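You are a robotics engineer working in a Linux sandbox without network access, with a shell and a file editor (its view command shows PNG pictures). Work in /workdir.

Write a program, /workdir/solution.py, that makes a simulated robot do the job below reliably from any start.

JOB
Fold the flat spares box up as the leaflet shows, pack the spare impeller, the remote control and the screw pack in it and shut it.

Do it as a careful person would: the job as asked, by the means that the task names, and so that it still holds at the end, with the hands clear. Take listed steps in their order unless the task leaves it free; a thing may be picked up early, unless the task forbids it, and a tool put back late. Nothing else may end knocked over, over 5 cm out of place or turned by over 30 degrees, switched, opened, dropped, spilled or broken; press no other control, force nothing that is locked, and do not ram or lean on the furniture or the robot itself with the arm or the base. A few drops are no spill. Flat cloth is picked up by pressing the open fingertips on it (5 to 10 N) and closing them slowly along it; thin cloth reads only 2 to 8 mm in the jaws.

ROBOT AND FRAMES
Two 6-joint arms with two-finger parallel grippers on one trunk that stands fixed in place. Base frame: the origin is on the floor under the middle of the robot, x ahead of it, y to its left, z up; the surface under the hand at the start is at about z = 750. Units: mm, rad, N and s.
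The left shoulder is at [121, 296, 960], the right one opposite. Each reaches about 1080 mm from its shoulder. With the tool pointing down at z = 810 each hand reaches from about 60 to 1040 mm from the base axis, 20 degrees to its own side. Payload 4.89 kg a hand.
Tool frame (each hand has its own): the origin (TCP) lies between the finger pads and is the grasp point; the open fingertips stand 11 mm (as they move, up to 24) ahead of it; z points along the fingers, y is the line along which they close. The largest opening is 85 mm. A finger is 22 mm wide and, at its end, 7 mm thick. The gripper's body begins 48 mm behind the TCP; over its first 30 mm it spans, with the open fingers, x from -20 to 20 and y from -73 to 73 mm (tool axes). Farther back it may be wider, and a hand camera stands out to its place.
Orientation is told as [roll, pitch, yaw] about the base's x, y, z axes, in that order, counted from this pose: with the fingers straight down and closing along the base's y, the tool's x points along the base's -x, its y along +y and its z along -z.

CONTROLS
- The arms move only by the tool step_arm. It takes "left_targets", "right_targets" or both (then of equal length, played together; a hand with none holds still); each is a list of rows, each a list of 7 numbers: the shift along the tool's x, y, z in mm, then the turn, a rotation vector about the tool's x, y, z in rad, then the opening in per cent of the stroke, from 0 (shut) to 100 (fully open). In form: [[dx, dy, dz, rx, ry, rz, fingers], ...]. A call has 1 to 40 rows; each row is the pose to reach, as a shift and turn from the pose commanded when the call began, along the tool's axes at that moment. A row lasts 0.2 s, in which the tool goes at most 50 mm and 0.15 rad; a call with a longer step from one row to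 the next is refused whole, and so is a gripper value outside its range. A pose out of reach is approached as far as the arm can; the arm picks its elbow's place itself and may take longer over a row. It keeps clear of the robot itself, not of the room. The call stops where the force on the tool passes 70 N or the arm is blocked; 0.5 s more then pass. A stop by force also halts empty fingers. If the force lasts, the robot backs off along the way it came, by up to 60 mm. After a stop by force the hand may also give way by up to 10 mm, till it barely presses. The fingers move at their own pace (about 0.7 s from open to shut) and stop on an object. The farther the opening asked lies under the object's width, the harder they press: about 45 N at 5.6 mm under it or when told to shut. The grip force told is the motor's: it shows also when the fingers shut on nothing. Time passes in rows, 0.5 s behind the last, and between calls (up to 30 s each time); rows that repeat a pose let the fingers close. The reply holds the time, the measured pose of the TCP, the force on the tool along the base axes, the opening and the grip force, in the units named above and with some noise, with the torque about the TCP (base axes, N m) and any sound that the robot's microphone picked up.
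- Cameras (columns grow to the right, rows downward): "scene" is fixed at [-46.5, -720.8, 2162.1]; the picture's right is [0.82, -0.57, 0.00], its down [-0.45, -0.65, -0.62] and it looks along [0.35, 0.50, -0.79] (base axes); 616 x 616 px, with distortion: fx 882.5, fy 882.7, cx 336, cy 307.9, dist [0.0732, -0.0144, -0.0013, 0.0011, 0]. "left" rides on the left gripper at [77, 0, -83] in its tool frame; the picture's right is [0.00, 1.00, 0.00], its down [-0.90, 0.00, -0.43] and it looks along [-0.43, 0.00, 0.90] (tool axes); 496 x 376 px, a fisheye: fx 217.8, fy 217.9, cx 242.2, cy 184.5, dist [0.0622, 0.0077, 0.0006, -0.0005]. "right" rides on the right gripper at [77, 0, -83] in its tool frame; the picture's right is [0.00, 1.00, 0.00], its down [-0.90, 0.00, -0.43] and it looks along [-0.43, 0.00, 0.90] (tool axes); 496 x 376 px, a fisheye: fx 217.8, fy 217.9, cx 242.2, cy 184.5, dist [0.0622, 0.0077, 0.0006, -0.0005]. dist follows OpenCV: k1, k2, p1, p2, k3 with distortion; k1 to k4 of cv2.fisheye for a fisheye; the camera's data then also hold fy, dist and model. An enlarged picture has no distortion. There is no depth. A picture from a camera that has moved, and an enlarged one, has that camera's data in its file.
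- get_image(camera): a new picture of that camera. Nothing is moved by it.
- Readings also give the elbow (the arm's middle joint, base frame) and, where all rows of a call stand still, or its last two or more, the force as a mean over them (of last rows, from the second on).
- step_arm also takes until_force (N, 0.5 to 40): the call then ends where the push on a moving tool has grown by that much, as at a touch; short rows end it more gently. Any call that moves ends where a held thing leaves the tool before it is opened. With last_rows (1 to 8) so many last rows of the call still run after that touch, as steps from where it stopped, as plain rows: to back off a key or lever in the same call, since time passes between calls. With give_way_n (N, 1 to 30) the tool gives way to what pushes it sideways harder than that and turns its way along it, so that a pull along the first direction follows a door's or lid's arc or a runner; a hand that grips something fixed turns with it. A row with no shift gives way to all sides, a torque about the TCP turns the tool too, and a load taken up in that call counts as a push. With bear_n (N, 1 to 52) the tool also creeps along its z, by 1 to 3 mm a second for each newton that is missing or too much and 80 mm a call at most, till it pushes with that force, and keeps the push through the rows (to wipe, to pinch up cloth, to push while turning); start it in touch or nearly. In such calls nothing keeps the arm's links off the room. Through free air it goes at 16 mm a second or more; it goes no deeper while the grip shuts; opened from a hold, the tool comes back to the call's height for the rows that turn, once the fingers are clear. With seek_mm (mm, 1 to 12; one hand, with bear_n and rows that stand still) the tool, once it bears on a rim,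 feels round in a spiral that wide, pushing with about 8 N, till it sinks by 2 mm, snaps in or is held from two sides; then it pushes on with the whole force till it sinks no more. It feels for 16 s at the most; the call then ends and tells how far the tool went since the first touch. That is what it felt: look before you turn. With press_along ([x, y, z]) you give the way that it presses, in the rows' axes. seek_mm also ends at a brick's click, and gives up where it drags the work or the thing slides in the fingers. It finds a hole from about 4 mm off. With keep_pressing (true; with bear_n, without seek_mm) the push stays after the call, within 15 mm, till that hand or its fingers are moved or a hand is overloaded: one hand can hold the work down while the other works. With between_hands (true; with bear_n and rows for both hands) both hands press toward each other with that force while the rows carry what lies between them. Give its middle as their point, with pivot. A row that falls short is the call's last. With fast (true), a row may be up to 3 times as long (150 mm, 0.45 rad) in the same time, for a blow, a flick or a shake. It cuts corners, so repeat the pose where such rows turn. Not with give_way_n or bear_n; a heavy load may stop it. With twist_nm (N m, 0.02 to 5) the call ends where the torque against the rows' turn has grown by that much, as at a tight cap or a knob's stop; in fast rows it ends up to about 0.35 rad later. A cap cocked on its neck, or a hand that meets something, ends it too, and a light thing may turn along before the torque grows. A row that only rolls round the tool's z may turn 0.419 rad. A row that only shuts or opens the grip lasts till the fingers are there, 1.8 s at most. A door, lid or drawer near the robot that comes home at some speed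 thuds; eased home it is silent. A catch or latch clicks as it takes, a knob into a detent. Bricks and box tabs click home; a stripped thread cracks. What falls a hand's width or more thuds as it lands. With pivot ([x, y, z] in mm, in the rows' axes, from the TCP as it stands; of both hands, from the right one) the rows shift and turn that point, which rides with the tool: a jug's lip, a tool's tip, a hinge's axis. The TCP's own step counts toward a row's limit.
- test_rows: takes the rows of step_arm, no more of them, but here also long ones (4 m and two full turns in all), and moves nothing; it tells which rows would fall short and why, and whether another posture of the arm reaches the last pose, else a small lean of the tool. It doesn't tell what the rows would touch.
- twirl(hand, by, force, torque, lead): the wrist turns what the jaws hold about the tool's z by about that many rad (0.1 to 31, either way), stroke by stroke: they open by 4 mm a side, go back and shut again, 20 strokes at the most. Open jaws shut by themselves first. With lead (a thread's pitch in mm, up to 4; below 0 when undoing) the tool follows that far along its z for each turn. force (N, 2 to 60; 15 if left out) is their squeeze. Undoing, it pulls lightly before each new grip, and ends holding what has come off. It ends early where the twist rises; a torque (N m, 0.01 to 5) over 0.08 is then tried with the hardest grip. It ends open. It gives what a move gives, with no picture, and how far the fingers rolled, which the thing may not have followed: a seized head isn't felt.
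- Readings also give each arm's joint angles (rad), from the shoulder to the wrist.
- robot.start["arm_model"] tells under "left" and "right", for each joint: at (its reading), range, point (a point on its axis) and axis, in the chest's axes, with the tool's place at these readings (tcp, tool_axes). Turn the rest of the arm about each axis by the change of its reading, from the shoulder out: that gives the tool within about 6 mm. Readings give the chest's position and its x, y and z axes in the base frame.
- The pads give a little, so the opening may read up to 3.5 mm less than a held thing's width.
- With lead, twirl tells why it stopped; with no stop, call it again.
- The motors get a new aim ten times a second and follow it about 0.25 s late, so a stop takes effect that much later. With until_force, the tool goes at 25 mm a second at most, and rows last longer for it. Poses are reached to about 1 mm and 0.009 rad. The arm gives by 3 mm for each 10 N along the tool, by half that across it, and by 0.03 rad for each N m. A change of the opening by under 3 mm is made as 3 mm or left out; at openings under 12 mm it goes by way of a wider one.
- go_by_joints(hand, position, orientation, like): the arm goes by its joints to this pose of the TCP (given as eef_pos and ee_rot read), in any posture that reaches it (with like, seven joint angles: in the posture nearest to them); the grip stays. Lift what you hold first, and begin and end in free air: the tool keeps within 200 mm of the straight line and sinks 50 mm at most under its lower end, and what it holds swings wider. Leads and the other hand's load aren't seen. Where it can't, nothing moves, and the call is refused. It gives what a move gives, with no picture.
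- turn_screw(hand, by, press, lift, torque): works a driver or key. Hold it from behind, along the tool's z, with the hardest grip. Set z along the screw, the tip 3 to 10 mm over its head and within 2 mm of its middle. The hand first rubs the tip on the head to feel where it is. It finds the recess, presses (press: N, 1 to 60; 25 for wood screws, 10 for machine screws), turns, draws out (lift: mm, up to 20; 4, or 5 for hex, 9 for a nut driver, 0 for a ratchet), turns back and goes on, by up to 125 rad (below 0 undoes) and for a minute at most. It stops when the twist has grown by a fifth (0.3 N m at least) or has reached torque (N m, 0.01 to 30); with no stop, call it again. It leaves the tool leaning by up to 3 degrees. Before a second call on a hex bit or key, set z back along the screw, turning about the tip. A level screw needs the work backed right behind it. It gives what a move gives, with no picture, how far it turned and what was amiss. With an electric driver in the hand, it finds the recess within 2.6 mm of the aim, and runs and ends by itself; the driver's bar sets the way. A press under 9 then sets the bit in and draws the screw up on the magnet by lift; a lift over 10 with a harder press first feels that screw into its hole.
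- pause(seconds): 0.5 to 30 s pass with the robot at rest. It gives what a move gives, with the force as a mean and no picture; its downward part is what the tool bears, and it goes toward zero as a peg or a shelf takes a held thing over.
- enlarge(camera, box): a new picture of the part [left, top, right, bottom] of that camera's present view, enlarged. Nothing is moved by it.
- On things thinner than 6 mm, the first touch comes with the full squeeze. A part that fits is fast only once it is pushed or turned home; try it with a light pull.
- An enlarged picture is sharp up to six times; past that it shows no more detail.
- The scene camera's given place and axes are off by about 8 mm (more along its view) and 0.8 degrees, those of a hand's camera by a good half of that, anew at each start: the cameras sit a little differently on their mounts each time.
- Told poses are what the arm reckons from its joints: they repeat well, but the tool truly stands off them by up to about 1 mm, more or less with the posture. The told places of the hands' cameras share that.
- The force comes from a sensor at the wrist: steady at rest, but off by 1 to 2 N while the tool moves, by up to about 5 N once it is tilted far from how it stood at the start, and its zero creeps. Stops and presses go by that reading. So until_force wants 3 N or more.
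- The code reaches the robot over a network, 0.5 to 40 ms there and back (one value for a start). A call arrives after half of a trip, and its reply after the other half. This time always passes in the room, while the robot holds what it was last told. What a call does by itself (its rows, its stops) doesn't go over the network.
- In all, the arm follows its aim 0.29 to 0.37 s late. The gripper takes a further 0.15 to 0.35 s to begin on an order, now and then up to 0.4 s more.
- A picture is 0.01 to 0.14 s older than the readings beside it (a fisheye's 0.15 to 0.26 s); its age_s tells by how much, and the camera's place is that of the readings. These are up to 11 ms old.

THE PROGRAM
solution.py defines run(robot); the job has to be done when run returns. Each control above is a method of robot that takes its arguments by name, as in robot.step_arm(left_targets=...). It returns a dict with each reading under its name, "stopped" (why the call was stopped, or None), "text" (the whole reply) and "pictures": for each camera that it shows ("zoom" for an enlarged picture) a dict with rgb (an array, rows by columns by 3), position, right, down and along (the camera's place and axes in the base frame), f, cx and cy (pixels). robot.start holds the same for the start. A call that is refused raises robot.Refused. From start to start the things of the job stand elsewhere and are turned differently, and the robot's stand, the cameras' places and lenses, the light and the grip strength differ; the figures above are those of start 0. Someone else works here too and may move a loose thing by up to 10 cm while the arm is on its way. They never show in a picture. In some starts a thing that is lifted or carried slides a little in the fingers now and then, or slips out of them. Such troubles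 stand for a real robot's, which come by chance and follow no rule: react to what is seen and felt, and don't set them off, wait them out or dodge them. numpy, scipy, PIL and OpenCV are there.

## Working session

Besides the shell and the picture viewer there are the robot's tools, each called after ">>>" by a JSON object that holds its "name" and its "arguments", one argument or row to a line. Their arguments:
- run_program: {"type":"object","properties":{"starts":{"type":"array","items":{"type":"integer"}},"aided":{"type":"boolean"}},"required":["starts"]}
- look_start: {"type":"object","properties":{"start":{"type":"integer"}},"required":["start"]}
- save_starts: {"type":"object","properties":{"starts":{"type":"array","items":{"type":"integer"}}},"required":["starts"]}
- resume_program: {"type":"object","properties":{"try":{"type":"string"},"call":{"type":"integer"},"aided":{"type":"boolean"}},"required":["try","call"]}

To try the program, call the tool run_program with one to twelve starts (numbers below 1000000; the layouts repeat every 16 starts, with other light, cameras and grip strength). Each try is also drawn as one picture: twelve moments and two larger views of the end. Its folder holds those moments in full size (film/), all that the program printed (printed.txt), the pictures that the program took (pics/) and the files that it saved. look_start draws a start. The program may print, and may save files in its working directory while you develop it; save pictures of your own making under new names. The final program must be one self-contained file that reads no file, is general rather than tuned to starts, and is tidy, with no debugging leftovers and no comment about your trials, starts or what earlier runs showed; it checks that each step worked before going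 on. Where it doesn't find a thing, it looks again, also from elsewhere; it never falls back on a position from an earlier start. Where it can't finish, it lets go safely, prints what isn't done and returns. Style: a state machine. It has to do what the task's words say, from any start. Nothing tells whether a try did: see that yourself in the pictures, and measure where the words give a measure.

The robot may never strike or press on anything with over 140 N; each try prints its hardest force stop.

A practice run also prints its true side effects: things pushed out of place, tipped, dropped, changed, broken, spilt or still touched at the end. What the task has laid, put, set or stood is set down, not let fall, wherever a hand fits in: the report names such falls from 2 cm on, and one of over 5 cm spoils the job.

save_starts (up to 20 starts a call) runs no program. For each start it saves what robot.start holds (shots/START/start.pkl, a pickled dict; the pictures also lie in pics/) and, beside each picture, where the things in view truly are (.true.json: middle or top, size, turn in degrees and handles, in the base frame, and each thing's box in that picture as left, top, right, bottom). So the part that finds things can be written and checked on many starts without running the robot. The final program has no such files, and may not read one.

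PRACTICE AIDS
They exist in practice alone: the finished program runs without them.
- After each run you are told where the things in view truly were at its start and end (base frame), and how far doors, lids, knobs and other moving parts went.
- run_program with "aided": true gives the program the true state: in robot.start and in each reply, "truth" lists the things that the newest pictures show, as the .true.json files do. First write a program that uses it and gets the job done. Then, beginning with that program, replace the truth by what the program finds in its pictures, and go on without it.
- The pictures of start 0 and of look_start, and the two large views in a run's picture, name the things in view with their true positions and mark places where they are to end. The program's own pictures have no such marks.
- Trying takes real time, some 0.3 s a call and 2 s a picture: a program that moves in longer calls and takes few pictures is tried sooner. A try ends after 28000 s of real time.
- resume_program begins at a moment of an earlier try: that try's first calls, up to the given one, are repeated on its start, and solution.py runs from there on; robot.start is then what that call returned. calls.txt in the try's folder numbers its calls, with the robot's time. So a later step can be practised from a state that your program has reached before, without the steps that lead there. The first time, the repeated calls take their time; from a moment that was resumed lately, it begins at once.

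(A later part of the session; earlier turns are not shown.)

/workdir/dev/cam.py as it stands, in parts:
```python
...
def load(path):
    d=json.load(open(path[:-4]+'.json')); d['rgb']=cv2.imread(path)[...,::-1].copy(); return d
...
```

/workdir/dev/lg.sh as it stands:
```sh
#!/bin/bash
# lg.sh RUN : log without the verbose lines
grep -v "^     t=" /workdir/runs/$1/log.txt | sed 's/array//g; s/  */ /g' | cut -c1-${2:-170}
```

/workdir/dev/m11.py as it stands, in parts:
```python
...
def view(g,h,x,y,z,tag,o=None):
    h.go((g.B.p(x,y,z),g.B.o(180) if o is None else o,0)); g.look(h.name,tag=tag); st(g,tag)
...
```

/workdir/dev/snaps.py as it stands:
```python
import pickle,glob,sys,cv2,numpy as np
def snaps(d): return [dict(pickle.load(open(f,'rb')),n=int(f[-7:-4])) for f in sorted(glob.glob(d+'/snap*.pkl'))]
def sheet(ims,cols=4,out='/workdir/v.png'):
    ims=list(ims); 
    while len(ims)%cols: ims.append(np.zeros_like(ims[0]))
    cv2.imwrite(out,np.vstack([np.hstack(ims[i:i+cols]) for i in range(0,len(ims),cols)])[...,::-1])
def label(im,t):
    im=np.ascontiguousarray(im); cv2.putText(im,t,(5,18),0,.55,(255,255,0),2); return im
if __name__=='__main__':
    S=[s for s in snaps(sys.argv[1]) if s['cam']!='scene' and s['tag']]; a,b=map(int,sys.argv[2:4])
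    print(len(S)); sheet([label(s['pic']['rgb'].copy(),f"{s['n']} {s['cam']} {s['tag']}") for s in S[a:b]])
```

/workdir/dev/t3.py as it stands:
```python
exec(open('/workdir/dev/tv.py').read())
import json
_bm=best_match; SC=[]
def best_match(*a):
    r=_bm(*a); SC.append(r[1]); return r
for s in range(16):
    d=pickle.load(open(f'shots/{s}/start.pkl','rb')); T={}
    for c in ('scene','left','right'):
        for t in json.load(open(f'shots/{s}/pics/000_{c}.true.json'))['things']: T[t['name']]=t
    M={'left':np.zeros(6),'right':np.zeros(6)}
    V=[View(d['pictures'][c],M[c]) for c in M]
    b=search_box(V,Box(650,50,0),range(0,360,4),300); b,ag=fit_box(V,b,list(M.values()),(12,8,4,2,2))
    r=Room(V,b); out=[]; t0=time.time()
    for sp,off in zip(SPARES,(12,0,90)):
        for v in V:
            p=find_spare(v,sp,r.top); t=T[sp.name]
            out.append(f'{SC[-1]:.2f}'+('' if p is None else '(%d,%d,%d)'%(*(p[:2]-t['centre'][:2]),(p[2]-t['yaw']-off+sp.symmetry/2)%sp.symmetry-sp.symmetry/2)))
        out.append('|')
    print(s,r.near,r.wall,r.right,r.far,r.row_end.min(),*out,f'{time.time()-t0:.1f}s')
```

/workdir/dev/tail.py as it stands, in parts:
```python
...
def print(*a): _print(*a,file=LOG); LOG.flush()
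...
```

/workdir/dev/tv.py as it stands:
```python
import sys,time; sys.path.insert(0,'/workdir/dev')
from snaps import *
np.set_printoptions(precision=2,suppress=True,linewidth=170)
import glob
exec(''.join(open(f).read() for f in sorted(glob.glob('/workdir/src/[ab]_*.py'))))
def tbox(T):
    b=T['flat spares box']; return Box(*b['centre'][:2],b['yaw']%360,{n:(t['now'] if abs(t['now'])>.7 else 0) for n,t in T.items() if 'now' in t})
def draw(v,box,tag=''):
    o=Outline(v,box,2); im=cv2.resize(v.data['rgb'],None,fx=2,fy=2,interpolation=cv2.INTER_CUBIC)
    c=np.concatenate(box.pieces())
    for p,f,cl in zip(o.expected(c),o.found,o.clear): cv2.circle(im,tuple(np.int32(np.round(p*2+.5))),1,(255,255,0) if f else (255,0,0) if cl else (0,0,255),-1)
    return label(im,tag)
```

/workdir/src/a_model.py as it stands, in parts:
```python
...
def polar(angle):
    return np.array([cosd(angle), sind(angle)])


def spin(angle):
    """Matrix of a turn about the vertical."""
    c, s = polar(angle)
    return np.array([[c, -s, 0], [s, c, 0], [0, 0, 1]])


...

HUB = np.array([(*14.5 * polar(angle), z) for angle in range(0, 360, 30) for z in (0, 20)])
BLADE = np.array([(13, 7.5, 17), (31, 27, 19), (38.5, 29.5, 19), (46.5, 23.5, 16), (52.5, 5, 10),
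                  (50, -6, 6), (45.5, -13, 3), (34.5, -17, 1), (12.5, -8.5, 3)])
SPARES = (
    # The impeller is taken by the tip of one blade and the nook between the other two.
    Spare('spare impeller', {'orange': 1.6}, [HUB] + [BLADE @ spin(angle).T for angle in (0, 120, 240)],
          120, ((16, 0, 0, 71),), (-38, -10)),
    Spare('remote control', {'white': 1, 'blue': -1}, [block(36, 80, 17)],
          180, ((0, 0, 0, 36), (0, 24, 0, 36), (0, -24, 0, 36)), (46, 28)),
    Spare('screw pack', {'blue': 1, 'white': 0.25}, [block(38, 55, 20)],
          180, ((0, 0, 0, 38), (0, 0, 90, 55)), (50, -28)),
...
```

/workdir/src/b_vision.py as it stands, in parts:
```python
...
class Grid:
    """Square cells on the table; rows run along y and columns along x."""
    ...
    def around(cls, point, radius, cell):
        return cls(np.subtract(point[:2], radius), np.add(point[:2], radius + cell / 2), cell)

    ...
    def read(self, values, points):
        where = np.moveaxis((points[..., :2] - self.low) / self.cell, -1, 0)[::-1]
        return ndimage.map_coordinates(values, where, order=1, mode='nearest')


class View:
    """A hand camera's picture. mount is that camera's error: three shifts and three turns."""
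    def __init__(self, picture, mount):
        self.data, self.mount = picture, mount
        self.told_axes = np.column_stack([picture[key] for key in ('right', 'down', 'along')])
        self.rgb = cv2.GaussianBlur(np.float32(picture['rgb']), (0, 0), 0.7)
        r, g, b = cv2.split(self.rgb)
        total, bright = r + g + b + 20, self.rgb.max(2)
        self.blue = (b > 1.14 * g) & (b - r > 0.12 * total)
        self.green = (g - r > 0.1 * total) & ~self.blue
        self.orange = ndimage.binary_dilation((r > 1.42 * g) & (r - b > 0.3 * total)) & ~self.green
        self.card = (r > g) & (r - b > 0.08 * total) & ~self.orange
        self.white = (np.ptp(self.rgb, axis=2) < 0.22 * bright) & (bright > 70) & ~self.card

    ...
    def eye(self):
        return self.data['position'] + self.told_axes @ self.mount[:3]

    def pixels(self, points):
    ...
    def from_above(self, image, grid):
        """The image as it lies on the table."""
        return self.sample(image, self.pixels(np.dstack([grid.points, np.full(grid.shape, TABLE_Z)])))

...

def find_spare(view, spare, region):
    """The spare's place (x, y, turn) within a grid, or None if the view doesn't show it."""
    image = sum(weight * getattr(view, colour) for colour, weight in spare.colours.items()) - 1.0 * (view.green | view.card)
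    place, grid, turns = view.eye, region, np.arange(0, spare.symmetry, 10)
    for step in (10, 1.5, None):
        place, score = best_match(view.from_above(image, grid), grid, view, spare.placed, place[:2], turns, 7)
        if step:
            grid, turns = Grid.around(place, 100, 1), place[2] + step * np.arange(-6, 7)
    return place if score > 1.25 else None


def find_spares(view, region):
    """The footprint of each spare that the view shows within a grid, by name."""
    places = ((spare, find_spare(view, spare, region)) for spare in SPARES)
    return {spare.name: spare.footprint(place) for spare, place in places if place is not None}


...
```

```bash
cd /workdir && cat > dev/t7.py <<'E'
exec(open('/workdir/dev/tv.py').read())
from scipy.optimize import minimize
L=[('044_start11',n) for n in (52,53,57,58,64)]+[('047_start10',n) for n in (47,48,53,54,67)]
D=[]
for run,n in L:
    s=pickle.load(open(f'/workdir/runs/{run}/snap{n:03d}.pkl','rb')); v=View(s['pic'],s['mount']); t=s['truth']['spare impeller']
    c=np.array(t['centre'],float); z0=c[2]-10
    px=v.pixels(c+np.array(list(product((-70,70),(-70,70),(-10,10))))); lo=np.maximum(px.min(0).astype(int),0); hi=np.minimum(px.max(0).astype(int),(495,375))
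    k=3 if (hi-lo).max()<120 else 2
    rgb=cv2.resize(np.float32(s['pic']['rgb'][lo[1]:hi[1],lo[0]:hi[0]]),None,fx=k,fy=k,interpolation=cv2.INTER_CUBIC); rgb=cv2.GaussianBlur(rgb,(0,0),1.2)
    r,g,b=cv2.split(rgb)
    m=(r>1.42*g)&(r-b>.3*(r+g+b+20)) if z0>751 else (r>1.12*g)&(r-b>.15*(r+g+b+20))
    D.append((v,c,z0,t['yaw'],lo,k,m,rgb,f'{run[:3]} {n}'))
def render(d,pieces,off):
    v,c,z0,yaw,lo,k,m=d[:7]; im=np.zeros(m.shape,np.uint8)
    for p in pieces:
        q=(p+(*off[:2],0))@spin(yaw).T+(c[0],c[1],z0)
        cv2.fillConvexPoly(im,cv2.convexHull(np.int32(np.round(((v.pixels(q)-lo+.5)*k-.5)*16))),255,cv2.LINE_AA,4)
    return im/255.
def model(x):
    bl=x[3:].reshape(-1,3); hub=np.array([(*x[2]*polar(a),z) for a in range(0,360,30) for z in (0,20)])
    return [hub]+[bl@spin(a).T for a in (0,120,240)]
def cost(x,offs):
    P=model(x); e=0
    for d,o in zip(D,offs):
        im=render(d,P,x[:2]+o); e+=np.abs(im-d[6]).sum()/d[6].sum()
    z=x[3:].reshape(-1,3)[:,2]
    return e/len(D)+1e-3*(np.maximum(0,z-20)+np.maximum(0,-z)).sum()+1e-3*sum((o**2).sum() for o in offs)/len(D)
x=np.r_[0,0,14.5,BLADE.ravel()]; offs=np.zeros((len(D),2)); best=cost(x,offs); print(best)
for step in (2,2,1,1,1,.5,.5):
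    for i in range(len(x)):
        for s in (step,-step):
            while True:
                y=x.copy(); y[i]+=s; c=cost(y,offs)
                if c<best-1e-6: x,best=y,c
                else: break
    P=model(x)
    for j,d in enumerate(D):
        f=lambda o:np.abs(render(d,P,x[:2]+o)-d[6]).sum()/d[6].sum()+1e-3*(o**2).sum()
        offs[j]=min((offs[j]+np.array(e)*step/2 for e in product((-1,0,1),repeat=2)),key=f)
    best=cost(x,offs); print(step,round(best,4))
print(x[:3]); print(x[3:].reshape(-1,3).tolist()); print(offs.T)
ims=[]
for d,o in zip(D,offs):
    im=np.uint8(np.clip(d[7],0,255)); cs,_=cv2.findContours(np.uint8(render(d,model(x),x[:2]+o)>.5),cv2.RETR_LIST,cv2.CHAIN_APPROX_NONE)
    cv2.drawContours(im,cs,-1,(255,255,0),1); ims.append(label(cv2.resize(im,(300,300)),d[8]))
sheet(ims,5)
A=np.concatenate(model(x)); print(A.min(0),A.max(0))
E
time python3 dev/t7.py
```

```text
0.21530064577777797
2 0.0696
2 0.0591
1 0.0487
1 0.0476
1 0.0471
0.5 0.0443
0.5 0.0443
[-4.   2.  15.5]
[[10.0, 7.5, 15.0], [31.0, 30.0, 17.5], [40.5, 32.5, 15.0], [51.5, 22.0, 11.0], [55.5, 6.5, 8.0], [52.0, -7.5, 5.0], [48.5, -13.0, 3.5], [38.0, -18.5, 1.5], [10.5, -8.5, 2.5]]
[[0.75 0.25 1.   0.75 0.   0.   1.   1.25 0.25 0.  ]
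 [0.75 1.   1.25 1.25 0.75 0.   0.   0.75 1.75 1.75]]
[-48.4 -55.6   0. ] [55.5  48.78 20.  ]
real	0m4.787s
user	0m3.630s
sys	0m1.258s
```

View /workdir/v.png

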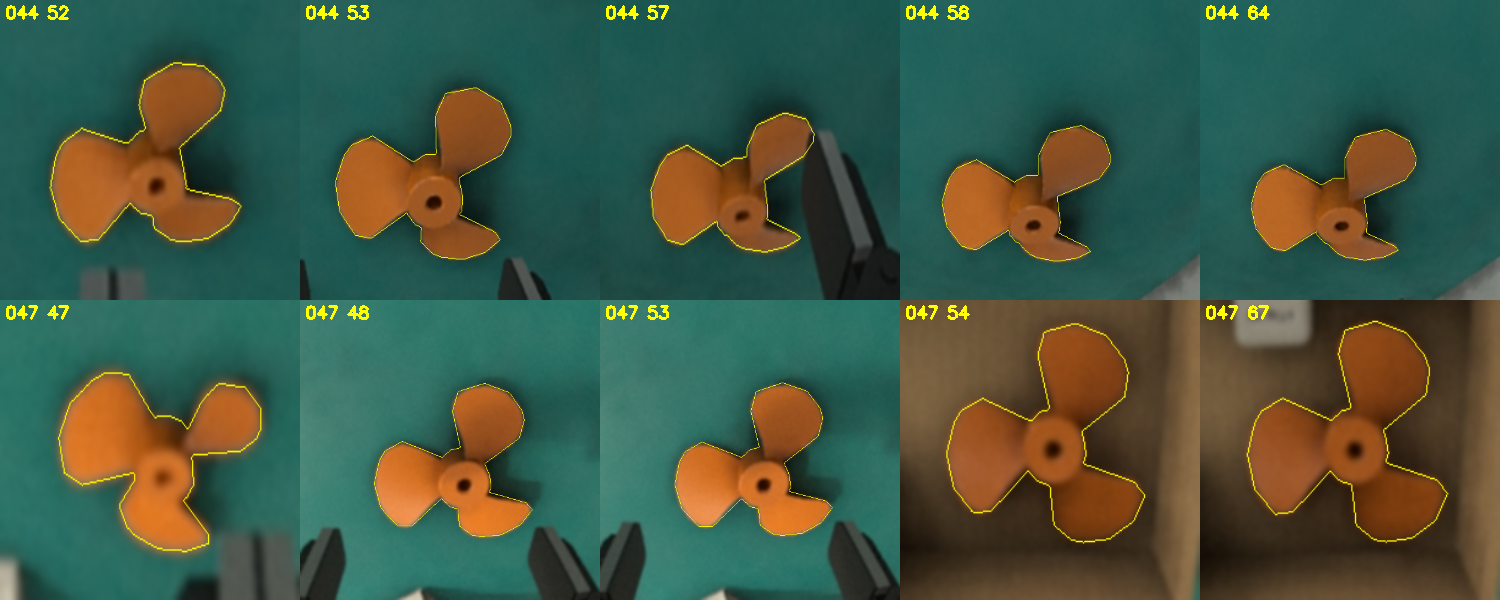

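```bash
cd /workdir && cat > /tmp/g.py <<'E'
import numpy as np
from scipy.spatial import cKDTree
from itertools import product
B=np.array([[10.0, 7.5, 15.0], [30.5, 29.5, 17.5], [40, 32, 15.0], [50.5, 21.5, 11.0], [54.5, 6.5, 8.0], [51.5, -7.5, 5.0], [48, -13.0, 3.5], [37.5, -18, 1.5], [10.5, -8.5, 2.5]])
c=B.mean(0); P=[]
for a,b in zip(B,np.roll(B,-1,0)):
    for u,v in product(np.linspace(0,1,25),repeat=2): P.append(c+(a+(b-a)*u-c)*v)
P=np.array(P); sp=lambda a:np.array([[np.cos(a),-np.sin(a),0],[np.sin(a),np.cos(a),0],[0,0,1]])
P=np.concatenate([P@sp(np.radians(a)).T for a in (0,120,240)]+[[(15*np.cos(a),15*np.sin(a),20) for a in np.linspace(0,6.28,60)]])
for h in (6,7):
  Q=P[P[:,2]+1.2>h]; res=[]
  for ang,x,y in product(range(-6,25,3),np.arange(12,22,1.),np.arange(-8,5,1.)):
    L=Q@sp(np.radians(ang))-(x,y,0)
    d=lambda s:np.hypot(np.maximum(0,np.maximum(42.5-s*L[:,0],s*L[:,0]-56)),np.maximum(0,abs(L[:,1])-11)).min()
    band=L[abs(L[:,1])<11]; i,j=band[:,0].argmin(),band[:,0].argmax()
    res.append((min(d(1),d(-1)),ang,x,y,d(1),d(-1),np.ptp(band[:,0]),*band[i,1:],*band[j,1:]))
  res.sort(reverse=True)
  for r in res[:7]+[r for r in res if r[1:4] in ((0,16,0),(12,17,0),(9,17,-2))]: print(h,np.round(r,1))
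E
python3 /tmp/g.py; dev/lg.sh 047_start10 | sed -n '/packing one/,/shutting/p'
```

```text
6 [  5.1   3.   18.   -7.    5.7   5.1  70.4 -10.9   5.   10.6   8. ]
6 [ 5.   0.  17.  -8.   5.6  5.  68.6  7.2 20.  10.4  7.1]
6 [  5.   24.   18.    4.    5.6   5.   71.1 -10.8   4.9  -4.9  11. ]
6 [  4.9  15.   17.   -1.    5.2   4.9  70.4 -10.3   4.9   8.7  11. ]
6 [  4.8  12.   17.   -2.    4.8   4.8  70.1 -10.1   4.9  -3.    8. ]
6 [  4.8  18.   17.    1.    4.8   5.1  70.5 -10.6   5.1   3.8  11. ]
6 [ 4.8  0.  18.  -8.   6.6  4.8 68.6  7.2 20.  10.4  7.1]
6 [ 3.4  9.  17.  -2.   4.7  3.4 71.2 11.  15.5 -0.1  8. ]
6 [ 3.  12.  17.   0.   4.8  3.  72.8 10.9 15.7 -5.   8. ]
6 [ 0.   0.  16.   0.   4.   0.  91.6 10.8 17.2  6.5  8. ]
7 [ 6.1  6.  19.  -7.   6.6  6.1 69.9  7.8 20.   7.8  8. ]
7 [ 6.   6.  19.  -8.   6.6  6.  69.9  8.8 20.   8.8  8. ]
7 [  5.8  12.   18.   -4.    5.8   6.2  70.1 -11.    6.   -1.    8. ]
7 [  5.8  18.   18.   -1.    5.8   5.8  70.4 -10.4   6.    5.8  11. ]
7 [  5.8   9.   19.   -6.    6.7   5.8  70.1 -10.7   5.9   3.9   8. ]
7 [ 5.8  3.  19.  -8.   6.8  5.8 69.5  8.  20.  10.5  7.8]
7 [  5.8  12.   18.   -5.    5.8   5.8  70.8 -10.9   5.9   0.    8. ]
7 [ 3.4  9.  17.  -2.   4.7  3.4 71.2 11.  15.5 -0.1  8. ]
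7 [ 3.  12.  17.   0.   4.8  3.  72.8 10.9 15.7 -5.   8. ]
7 [ 0.   0.  16.   0.   4.   0.  91.6 10.8 17.2  6.5  8. ]
== packing one spare t=543 call=294
 inspect #46 t=552 [ 631.5 -121.7 179.7] err[-0.5 1.3 -0.3] ag1.00
 spare #47 1.53 [943. 275. 110.] true[949.0, 273.0, 760.0] -12.0 tilt0
 spare #48 2.03 [945. 276. 108.5] true[949.0, 273.0, 760.0] -12.0 tilt0
 spare #48 2.02 [945. 276. 108.5] true[949.0, 273.0, 760.0] -12.0 tilt0
packing one spare: a finger has come down on something
 low agreement 0.16 #50
 find_bo #50 t=573 [ 631.5 -121.7 179.7] err[-0.5 1.3 -0.3] ag0.16
== packing one spare t=573 call=316
 inspect #51 t=580 [ 631.8 -121.5 179.7] err[-0.2 1.5 -0.3] ag1.00
 spare #52 1.59 [943. 275. 108.5] true[948.0, 272.0, 760.0] -12.0 tilt0
 spare #53 1.99 [944. 276. 110.] true[948.0, 272.0, 760.0] -12.0 tilt0
 spare #53 2.00 [945. 276. 107.] true[948.0, 272.0, 760.0] -12.0 tilt0
 inspect #54 t=610 [ 631.4 -121.4 179.7] err[-0.6 1.6 -0.3] ag1.00 bw=29/30
 spare #54 1.31 [ 679.4 -110.4 27. ] true[678.0, -110.0, 763.0] 27.0 tilt0
== packing a second spare t=610 call=339
 inspect #55 t=613 [ 631.5 -121.5 179.7] err[-0.5 1.5 -0.3] ag1.00
 spare #55 1.30 [ 679.5 -110.5 27. ] true[678.0, -110.0, 763.0] 27.0 tilt0
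 remote #56 1.74 [834. 382. 154.5] true[833.0, 383.0, 758.0] 155.0 tilt0
 remote #57 1.77 [833. 383. 155.5] true[833.0, 383.0, 758.0] 155.0 tilt0
 remote #57 1.77 [833. 383. 155.5] true[833.0, 383.0, 758.0] 155.0 tilt0
 play: stopped in row 3 (left hand): the held thing left the tool; [('left', ([833., 383., 786.]), ([245.5, 0. , 0. ]))] pack
 ! stopped in row 3 (left hand): the held thing left the tool; the commanded pose is now the measured one
packing a second spare: stopped in row 3 (left hand): the held thing left the tool; the commanded pose is now the measured one
 low agreement 0.19 #59
 find_bo #59 t=641 [ 631.5 -121.5 179.7] err[-0.5 1.5 -0.3] ag0.19
== packing a second spare t=641 call=365
 inspect #60 t=648 [ 631.4 -121.5 179.7] err[-0.6 1.5 -0.3] ag1.00
 spare #60 1.31 [ 679.4 -110.5 27. ] true[678.0, -110.0, 763.0] 27.0 tilt0
 remote #61 1.75 [832. 383. 157.] true[832.0, 383.0, 758.0] 156.0 tilt0
 remote #62 1.76 [831. 383. 157.] true[832.0, 383.0, 758.0] 156.0 tilt0
 remote #62 1.76 [831. 383. 157.] true[832.0, 383.0, 758.0] 156.0 tilt0
 inspect #63 t=680 [ 631.7 -121.6 179.7] err[-0.3 1.4 -0.3] ag0.99
 spare #63 1.29 [ 678.7 -110.6 27. ] true[678.0, -110.0, 763.0] 27.0 tilt0
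 remote #63 1.67 [ 587.7 -148.6 90. ] true[587.0, -148.0, 761.0] 90.0 tilt0
== packing the third spare t=680 call=388
 inspect #64 t=683 [ 631.4 -121.8 179.7] err[-0.6 1.2 -0.3] ag1.00
 spare #64 1.30 [ 679.4 -109.8 27. ] true[678.0, -110.0, 763.0] 27.0 tilt0
 remote #64 1.67 [ 586.4 -148.8 90. ] true[587.0, -148.0, 761.0] 90.0 tilt0
 screw #65 1.52 [712. 285. -1.5] true[711.0, 285.0, 760.0] -92.0 tilt0
 screw #66 1.61 [710. 285. -1.5] true[711.0, 285.0, 760.0] -92.0 tilt0
 screw #66 1.61 [710. 285. -1.5] true[711.0, 285.0, 760.0] -92.0 tilt0
 inspect #67 t=722 [ 631.5 -121.8 179.7] err[-0.5 1.2 -0.3] ag1.00
 spare #67 1.29 [ 679.5 -110.8 27. ] true[678.0, -110.0, 763.0] 27.0 tilt0
 remote #67 1.67 [ 586.5 -147.8 90. ] true[587.0, -148.0, 761.0] 90.0 tilt0
 screw #67 1.35 [583.5 -91.8 0. ] true[584.0, -92.0, 763.0] 90.0 tilt0
== shutting the lid t=722 call=414
```

```bash
cd /workdir && python3 - <<'E'
import re
p='src/a_model.py'; s=open(p).read()
s=s.replace("14.5 * polar(angle)","15 * polar(angle)")
a=s.index("BLADE = "); b=s.index("SPARES = (")
s=s[:a]+"""BLADE = np.array([(10, 7.5, 15), (30.5, 29.5, 17.5), (40, 32, 15), (50.5, 21.5, 11), (54.5, 6.5, 8),
                  (51.5, -7.5, 5), (48, -13, 3.5), (37.5, -18, 1.5), (10.5, -8.5, 2.5)])
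"""+s[b:]
s=s.replace("((16, 0, 0, 71),)","((16.5, 3.5, 15, 71),)").replace("{'orange': 1.6}","{'orange': 1.3}")
open(p,'w').write(s)
p='src/b_vision.py'; s=open(p).read()
s=s.replace("""        self.orange = ndimage.binary_dilation((r > 1.42 * g) & (r - b > 0.3 * total)) & ~self.green
        self.card = (r > g) & (r - b > 0.08 * total) & ~self.orange
""","""        self.orange = (r > 1.42 * g) & (r - b > 0.3 * total)
        self.card = (r > g) & (r - b > 0.08 * total) & ~ndimage.binary_dilation(self.orange)
""")
open(p,'w').write(s)
E
sed -i 's/(12,0,90)/(0,0,90)/' dev/t3.py; python3 dev/t3.py | cut -d' ' -f1,7-
cat > dev/t8.py <<'E'
exec(open('/workdir/dev/tv.py').read())
_bm=best_match; SC=[]
def best_match(*a):
    r=_bm(*a); SC.append(r[1]); return r
for run,n in [(a.split(':')[0],int(a.split(':')[1])) for a in sys.argv[1:]]:
    s=pickle.load(open(glob.glob(f'/workdir/runs/{run}*/snap{n:03d}.pkl')[0],'rb')); v=View(s['pic'],s['mount']); out=[]
    for sp in SPARES:
        p=find_spare(v,sp,Grid.around(s['box'][0],110,2) if v.eye[1]<0 else Grid((500,0),(1150,590),3)); out.append(f'{SC[-1]:.2f} {p}')
    print(run,n,*out,sep=' | ')
E
python3 dev/t8.py 047:46 047:54 047:63 047:67 047:47 047:48 047:56 047:57 047:65 047:66 044:50 044:51 044:52 044:53 044:57 044:58
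```

```text
0 1.38(4,-5,0) 1.55(4,-11,3) | 1.61(1,-3,0) 1.73(-1,-4,0) | 1.34(1,-4,-1) 1.43(1,-8,3) | 0.4s
1 1.52(-8,1,0) 1.50(-5,-1,3) | 1.37(1,0,-6) 1.56(3,1,1) | 1.48(-1,1,1) 1.40(-1,-1,4) | 0.4s
2 1.65(0,-7,-1) 1.53(2,-8,4) | 1.60(1,-3,2) 1.71(1,-1,0) | 1.21 1.18 | 0.5s
3 1.45(-3,3,4) 0.40 | 1.72(-2,-1,0) 1.74(-1,-2,1) | 1.56(-1,-1,3) 1.27(-4,-5,3) | 0.4s
4 1.40(-5,-5,-2) 0.55 | 1.79(-2,-2,1) 1.65(-2,0,1) | 1.05 1.13 | 0.4s
5 1.44(-9,4,0) 1.34(-8,-1,3) | 1.63(-3,1,0) 1.68(-4,0,-1) | 1.48(-4,0,-1) 1.45(-6,-6,14) | 0.4s
6 1.48(-2,1,0) 1.48(3,-3,3) | 1.71(1,-5,0) 1.69(0,-3,0) | 1.00 1.55(1,-4,1) | 0.5s
7 1.00 1.56(1,-9,0) | 1.70(2,-2,0) 1.69(2,-2,0) | 1.07 1.43(1,-2,0) | 0.4s
8 1.61(-10,-1,1) 1.43(-10,-5,1) | 1.52(-4,-4,4) 1.00 | 1.56(-5,-4,-1) 1.49(-5,-4,-4) | 0.4s
9 1.41(-6,-7,3) 0.51 | 1.68(-2,-1,0) 1.69(-2,0,3) | 1.40(-2,-1,-3) 0.72 | 0.5s
10 1.51(-2,4,3) 0.60 | 1.05 1.69(4,2,0) | 1.48(2,2,2) 1.17 | 0.5s
11 1.53(2,2,1) 0.55 | 1.58(3,0,-2) 1.71(2,0,1) | 1.57(1,0,-1) 1.46(1,-2,0) | 0.4s
12 1.56(0,2,0) 1.37(1,0,4) | 1.66(-3,2,2) 1.62(-3,1,-2) | 1.52(-4,2,0) 1.44(-4,2,0) | 0.4s
13 1.66(2,5,2) 1.54(-1,2,0) | 1.65(0,1,-1) 1.68(0,1,-1) | 1.51(-1,1,4) 1.49(-1,-2,2) | 0.5s
14 1.69(-3,0,1) 1.41(-2,-4,4) | 1.63(-4,2,1) 1.66(-4,2,-1) | 0.89 1.09 | 0.4s
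15 1.58(-5,-3,0) 1.28(-9,-11,5) | 1.71(-1,0,-1) 1.70(-1,-2,0) | 1.03 1.14 | 0.4s
047 | 46 | 0.19 None | 0.33 None | 0.29 None
047 | 54 | 1.68 [ 673.81 -108.48   27.  ] | 0.50 None | 0.60 None
047 | 63 | 1.66 [ 674.39 -108.47   27.  ] | 1.67 [ 587.39 -148.47   90.  ] | 0.92 None
047 | 67 | 1.62 [ 673.43 -108.84   27.  ] | 1.67 [ 586.43 -147.84   90.  ] | 1.35 [583.43 -91.84   0.  ]
047 | 47 | 1.75 [944.  276.  108.5] | 1.75 [834.  382.  155.5] | 1.50 [712. 286.  -3.]
047 | 48 | 2.04 [946. 276. 107.] | 0.97 None | 0.62 None
047 | 56 | 0.46 None | 1.74 [834.  382.  154.5] | 1.55 [712.  285.   -1.5]
047 | 57 | 0.45 None | 1.77 [833.  383.  155.5] | 0.93 None
047 | 65 | 0.38 None | 1.09 None | 1.52 [712.  285.   -1.5]
047 | 66 | 0.35 None | 0.80 None | 1.61 [710.  285.  178.5]
044 | 50 | 0.18 None | 0.77 None | 0.51 None
044 | 51 | 1.54 [993. 391.  30.] | 1.70 [827.  404.  118.5] | 1.60 [747. 422.  -3.]
044 | 52 | 1.84 [996. 391.  30.] | 1.74 [828.  405.  118.5] | 1.56 [748.  423.   -1.5]
044 | 53 | 2.06 [996. 392.  30.] | 0.78 None | 0.55 None
044 | 57 | 1.77 [1074.  442.   40.] | 0.92 None | 0.63 None
044 | 58 | 1.95 [1075.   443.    38.5] | 0.58 None | 0.54 None
```

```bash
cd /workdir && cat > dev/t9.py <<'E'
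exec(open('/workdir/dev/tv.py').read())
import json
A=[];B=[]
for s,c in ((2,'left'),(2,'right'),(4,'left'),(4,'right'),(14,'left'),(14,'right'),(15,'left'),(15,'right')):
    d=pickle.load(open(f'shots/{s}/start.pkl','rb')); T={t['name']:t for t in json.load(open(f'shots/{s}/pics/000_scene.true.json'))['things']}
    v=View(d['pictures'][c],np.zeros(6)); x,y=v.pixels(np.array(T['screw pack']['centre'])).astype(int); r=30
    m=np.zeros_like(v.data['rgb'])
    for a,col in (('green',(0,120,0)),('card',(140,110,60)),('white',(255,255,255)),('blue',(0,0,255)),('orange',(255,120,0))): m[getattr(v,a)]=col
    A.append(label(cv2.resize(v.data['rgb'][y-r:y+r,x-r:x+r],(160,160),interpolation=cv2.INTER_CUBIC),f'{s} {c}')); B.append(cv2.resize(m[y-r:y+r,x-r:x+r],(160,160),interpolation=0))
sheet(A+B,8)
E
python3 dev/t9.py
```

```text
(no output)
```

View /workdir/v.png

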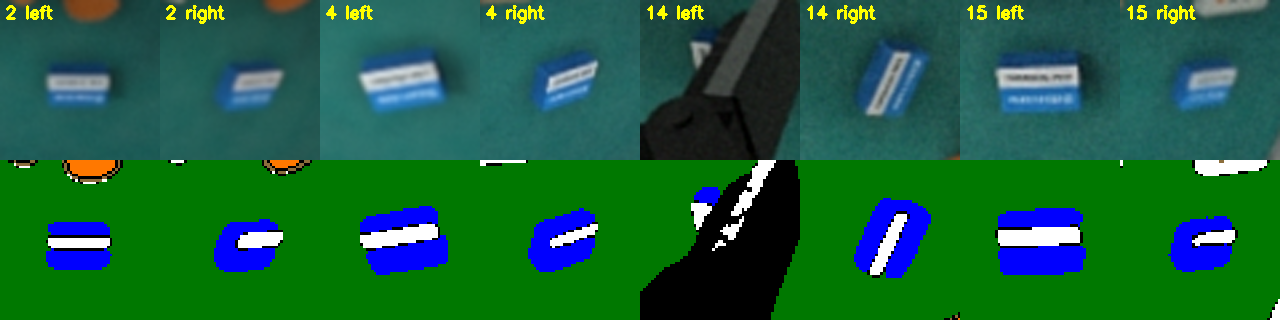

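```bash
cd /workdir && cat > /tmp/t.py <<'E'
exec(open('/workdir/dev/tv.py').read())
import json
_bm=best_match; SC=[]
def best_match(*a):
    r=_bm(*a); SC.append(r); return r
for s in (2,4,14,15,6):
    d=pickle.load(open(f'shots/{s}/start.pkl','rb')); T={t['name']:t for t in json.load(open(f'shots/{s}/pics/000_scene.true.json'))['things']}
    for c in ('left','right'):
        v=View(d['pictures'][c],np.zeros(6)); t=T['screw pack']
        find_spare(v,SPARES[2],Grid((450,-600),(1100,590),3)); a=SC[-3:]
        find_spare(v,SPARES[2],Grid.around(t['centre'],60,3))
        print(s,c,t['centre'],T['remote control']['centre'],[(r[0].round(),round(r[1],2)) for r in (a[0],a[2],SC[-3],SC[-1])])
E
python3 /tmp/t.py | sed 's/array//g; s/  */ /g'
```

```text
2 left [753.0, 363.0, 760.0] [637.0, 214.0, 758.0] [(([777, 360, 0]), 1.17), (([755., 358., 0.]), 1.25), (([777., 360., 0.]), 1.17), (([755., 358., 0.]), 1.25)]
2 right [753.0, 363.0, 760.0] [637.0, 214.0, 758.0] [(([765, 363, 90]), 1.04), (([753., 362., 82.]), 1.16), (([765., 363., 90.]), 1.04), (([753., 362., 82.]), 1.16)]
4 left [745.0, 326.0, 760.0] [562.0, 385.0, 758.0] [(([750, 336, 100]), 1.13), (([743., 328., 128.]), 1.07), (([751., 335., 100.]), 1.17), (([743., 328., 128.]), 1.07)]
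4 right [745.0, 326.0, 760.0] [562.0, 385.0, 758.0] [(([753, 318, 100]), 0.96), (([739., 315., 96.]), 1.12), (([751., 317., 100.]), 0.96), (([739., 317., 87.]), 1.13)]
14 left [784.0, 235.0, 760.0] [647.0, 287.0, 758.0] [(([642, 297, 10]), 0.91), (([637., 299., 7.]), 0.87), (([769., 232., 70.]), 0.49), (([737., 284., 92.]), 0.54)]
14 right [784.0, 235.0, 760.0] [647.0, 287.0, 758.0] [(([774, 255, 0]), 0.91), (([771., 242., -8.]), 1.05), (([775., 256., 0.]), 0.9), (([771., 242., -8.]), 1.05)]
15 left [741.0, 401.0, 760.0] [647.0, 400.0, 758.0] [(([747, 405, 90]), 1.15), (([739., 399., 122.]), 1.03), (([747., 407., 90.]), 1.17), (([739., 399., 122.]), 1.03)]
15 right [741.0, 401.0, 760.0] [647.0, 400.0, 758.0] [(([753, 396, 90]), 1.08), (([740., 394., 84.]), 1.13), (([753., 395., 90.]), 1.08), (([740., 394., 84.]), 1.13)]
6 left [578.0, 325.0, 760.0] [728.0, 378.0, 758.0] [(([573, 315, 20]), 1.05), (([579., 322., 89.]), 1.16), (([575., 313., 20.]), 1.03), (([579., 322., 89.]), 1.16)]
6 right [578.0, 325.0, 760.0] [728.0, 378.0, 758.0] [(([582, 327, 90]), 1.12), (([579., 326., 106.]), 1.51), (([581., 328., 90.]), 1.14), (([579., 326., 106.]), 1.51)]
```

```bash
cd /workdir && python3 - <<'E'
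p='src/b_vision.py'; s=open(p).read()
a=s.index("def find_spare("); b=s.index("def find_spares(")
s=s[:a]+'''def find_spare(view, spare, region):
    """The spare's place (x, y, turn) within a grid, or None if the view doesn't show it."""
    image = sum(weight * getattr(view, colour) for colour, weight in spare.colours.items())
    image = image - 1.0 * (view.green | view.card)

    def match(grid, around, turns):
        return best_match(view.from_above(image, grid), grid, view, spare.placed, around[:2], turns, 7)

    place, _ = match(region, view.eye, range(0, spare.symmetry, 20))
    place, _ = match(Grid.around(place, 100, 1.5), place, range(0, spare.symmetry, 10))
    place, score = match(Grid.around(place, 100, 1), place, place[2] + 1.5 * np.arange(-6, 7))
    return place if score > 1.25 else None


'''+s[b:]
open(p,'w').write(s)
p='src/a_model.py'; s=open(p).read()
s=s.replace("{'blue': 1, 'white': 0.25}","{'blue': 1.25, 'white': 0.3}").replace("{'orange': 1.3}","{'orange': 1.4}")
open(p,'w').write(s)
E
python3 dev/t3.py | cut -d' ' -f1,7-;python3 dev/t8.py 047:46 047:54 047:63 047:67 047:47 047:48 047:56 047:57 047:65 047:66 044:50 044:53 044:58
```

```text
0 1.44(3,-5,0) 1.62(4,-11,4) | 1.61(1,-3,0) 1.73(0,-4,0) | 1.47(0,-4,-1) 1.59(1,-7,3) | 0.3s
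1 1.60(-7,1,0) 1.58(-4,-1,3) | 1.37(0,0,-4) 1.55(2,1,1) | 1.65(-1,1,1) 1.55(-1,-1,4) | 0.3s
2 1.73(0,-7,-1) 1.60(1,-8,4) | 1.58(2,-3,1) 1.71(1,-1,0) | 1.33(1,-3,-3) 1.53(1,-3,3) | 0.3s
3 1.51(-2,3,4) 0.40 | 1.72(-1,-1,0) 1.74(-1,-2,1) | 1.74(-1,-1,3) 1.44(-4,-5,3) | 0.3s
4 1.47(-5,-4,-2) 0.55 | 1.78(-2,-2,1) 1.65(-2,-1,1) | 1.51(-1,-1,-1) 1.43(-1,-1,8) | 0.3s
5 1.50(-8,4,2) 1.41(-8,0,3) | 1.63(-2,0,0) 1.68(-4,0,-1) | 1.66(-4,0,-1) 1.64(-6,-6,13) | 0.3s
6 1.56(-2,1,0) 1.55(2,-3,3) | 1.71(0,-4,0) 1.69(0,-3,0) | 1.56(0,-3,-1) 1.74(0,-4,1) | 0.3s
7 1.05 1.64(1,-8,0) | 1.70(2,-2,0) 1.69(1,-1,-2) | 1.59(2,0,0) 1.58(1,-1,0) | 0.3s
8 1.69(-9,-1,1) 1.50(-10,-5,1) | 1.53(-4,-4,4) 1.01 | 1.73(-5,-3,-1) 1.66(-5,-4,-1) | 0.3s
9 1.48(-5,-7,3) 0.51 | 1.68(-1,0,0) 1.68(-2,0,3) | 1.55(-2,-1,-3) 0.83 | 0.3s
10 1.59(-2,3,3) 0.60 | 1.69(3,0,-2) 1.69(4,2,0) | 1.63(2,2,2) 1.72(2,1,-1) | 0.3s
11 1.60(1,2,1) 0.63 | 1.58(3,0,0) 1.71(2,0,1) | 1.73(1,0,2) 1.63(1,-2,0) | 0.3s
12 1.64(0,2,0) 1.44(1,0,1) | 1.66(-3,2,2) 1.62(-2,1,0) | 1.68(-3,2,0) 1.59(-4,2,0) | 0.3s
13 1.73(2,5,2) 1.61(-1,2,0) | 1.65(0,1,-1) 1.69(0,1,-1) | 1.68(-1,1,4) 1.64(0,-1,2) | 0.3s
14 1.77(-3,0,1) 1.47(-2,-4,4) | 1.63(-3,1,1) 1.66(-3,2,-1) | 0.94 1.60(-5,1,0) | 0.3s
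15 1.66(-5,-3,0) 1.34(-8,-11,5) | 1.71(-1,0,0) 1.71(-1,-1,-1) | 1.53(-2,0,-2) 1.40(-2,-3,5) | 0.3s
047 | 46 | 0.12 None | 0.33 None | 0.29 None
047 | 54 | 1.77 [ 673.81 -108.48   27.  ] | 0.50 None | 0.60 None
047 | 63 | 1.75 [ 674.39 -108.47   27.  ] | 1.67 [ 587.39 -148.47   90.  ] | 0.95 None
047 | 67 | 1.70 [ 673.93 -108.84   27.  ] | 1.67 [ 587.93 -147.84   88.5 ] | 1.50 [583.93 -92.34   0.  ]
047 | 47 | 1.84 [944.5 276.  108.5] | 1.75 [833.5 381.5 155.5] | 1.64 [712.  285.5  -3. ]
047 | 48 | 2.12 [946.  276.5 107. ] | 0.97 None | 0.64 None
047 | 56 | 0.46 None | 1.74 [833.5 381.5 155.5] | 1.70 [712.  285.5  -1.5]
047 | 57 | 0.46 None | 1.77 [833.  382.5 155.5] | 0.95 None
047 | 65 | 0.38 None | 1.08 None | 1.67 [712.  285.5  -1.5]
047 | 66 | 0.35 None | 0.80 None | 1.76 [710.  285.   -1.5]
044 | 50 | 0.20 None | 0.77 None | 0.53 None
044 | 53 | 2.14 [995.5 392.   30. ] | 0.78 None | 0.56 None
044 | 58 | 2.04 [1074.5  443.    38.5] | 0.58 None | 0.52 None
```

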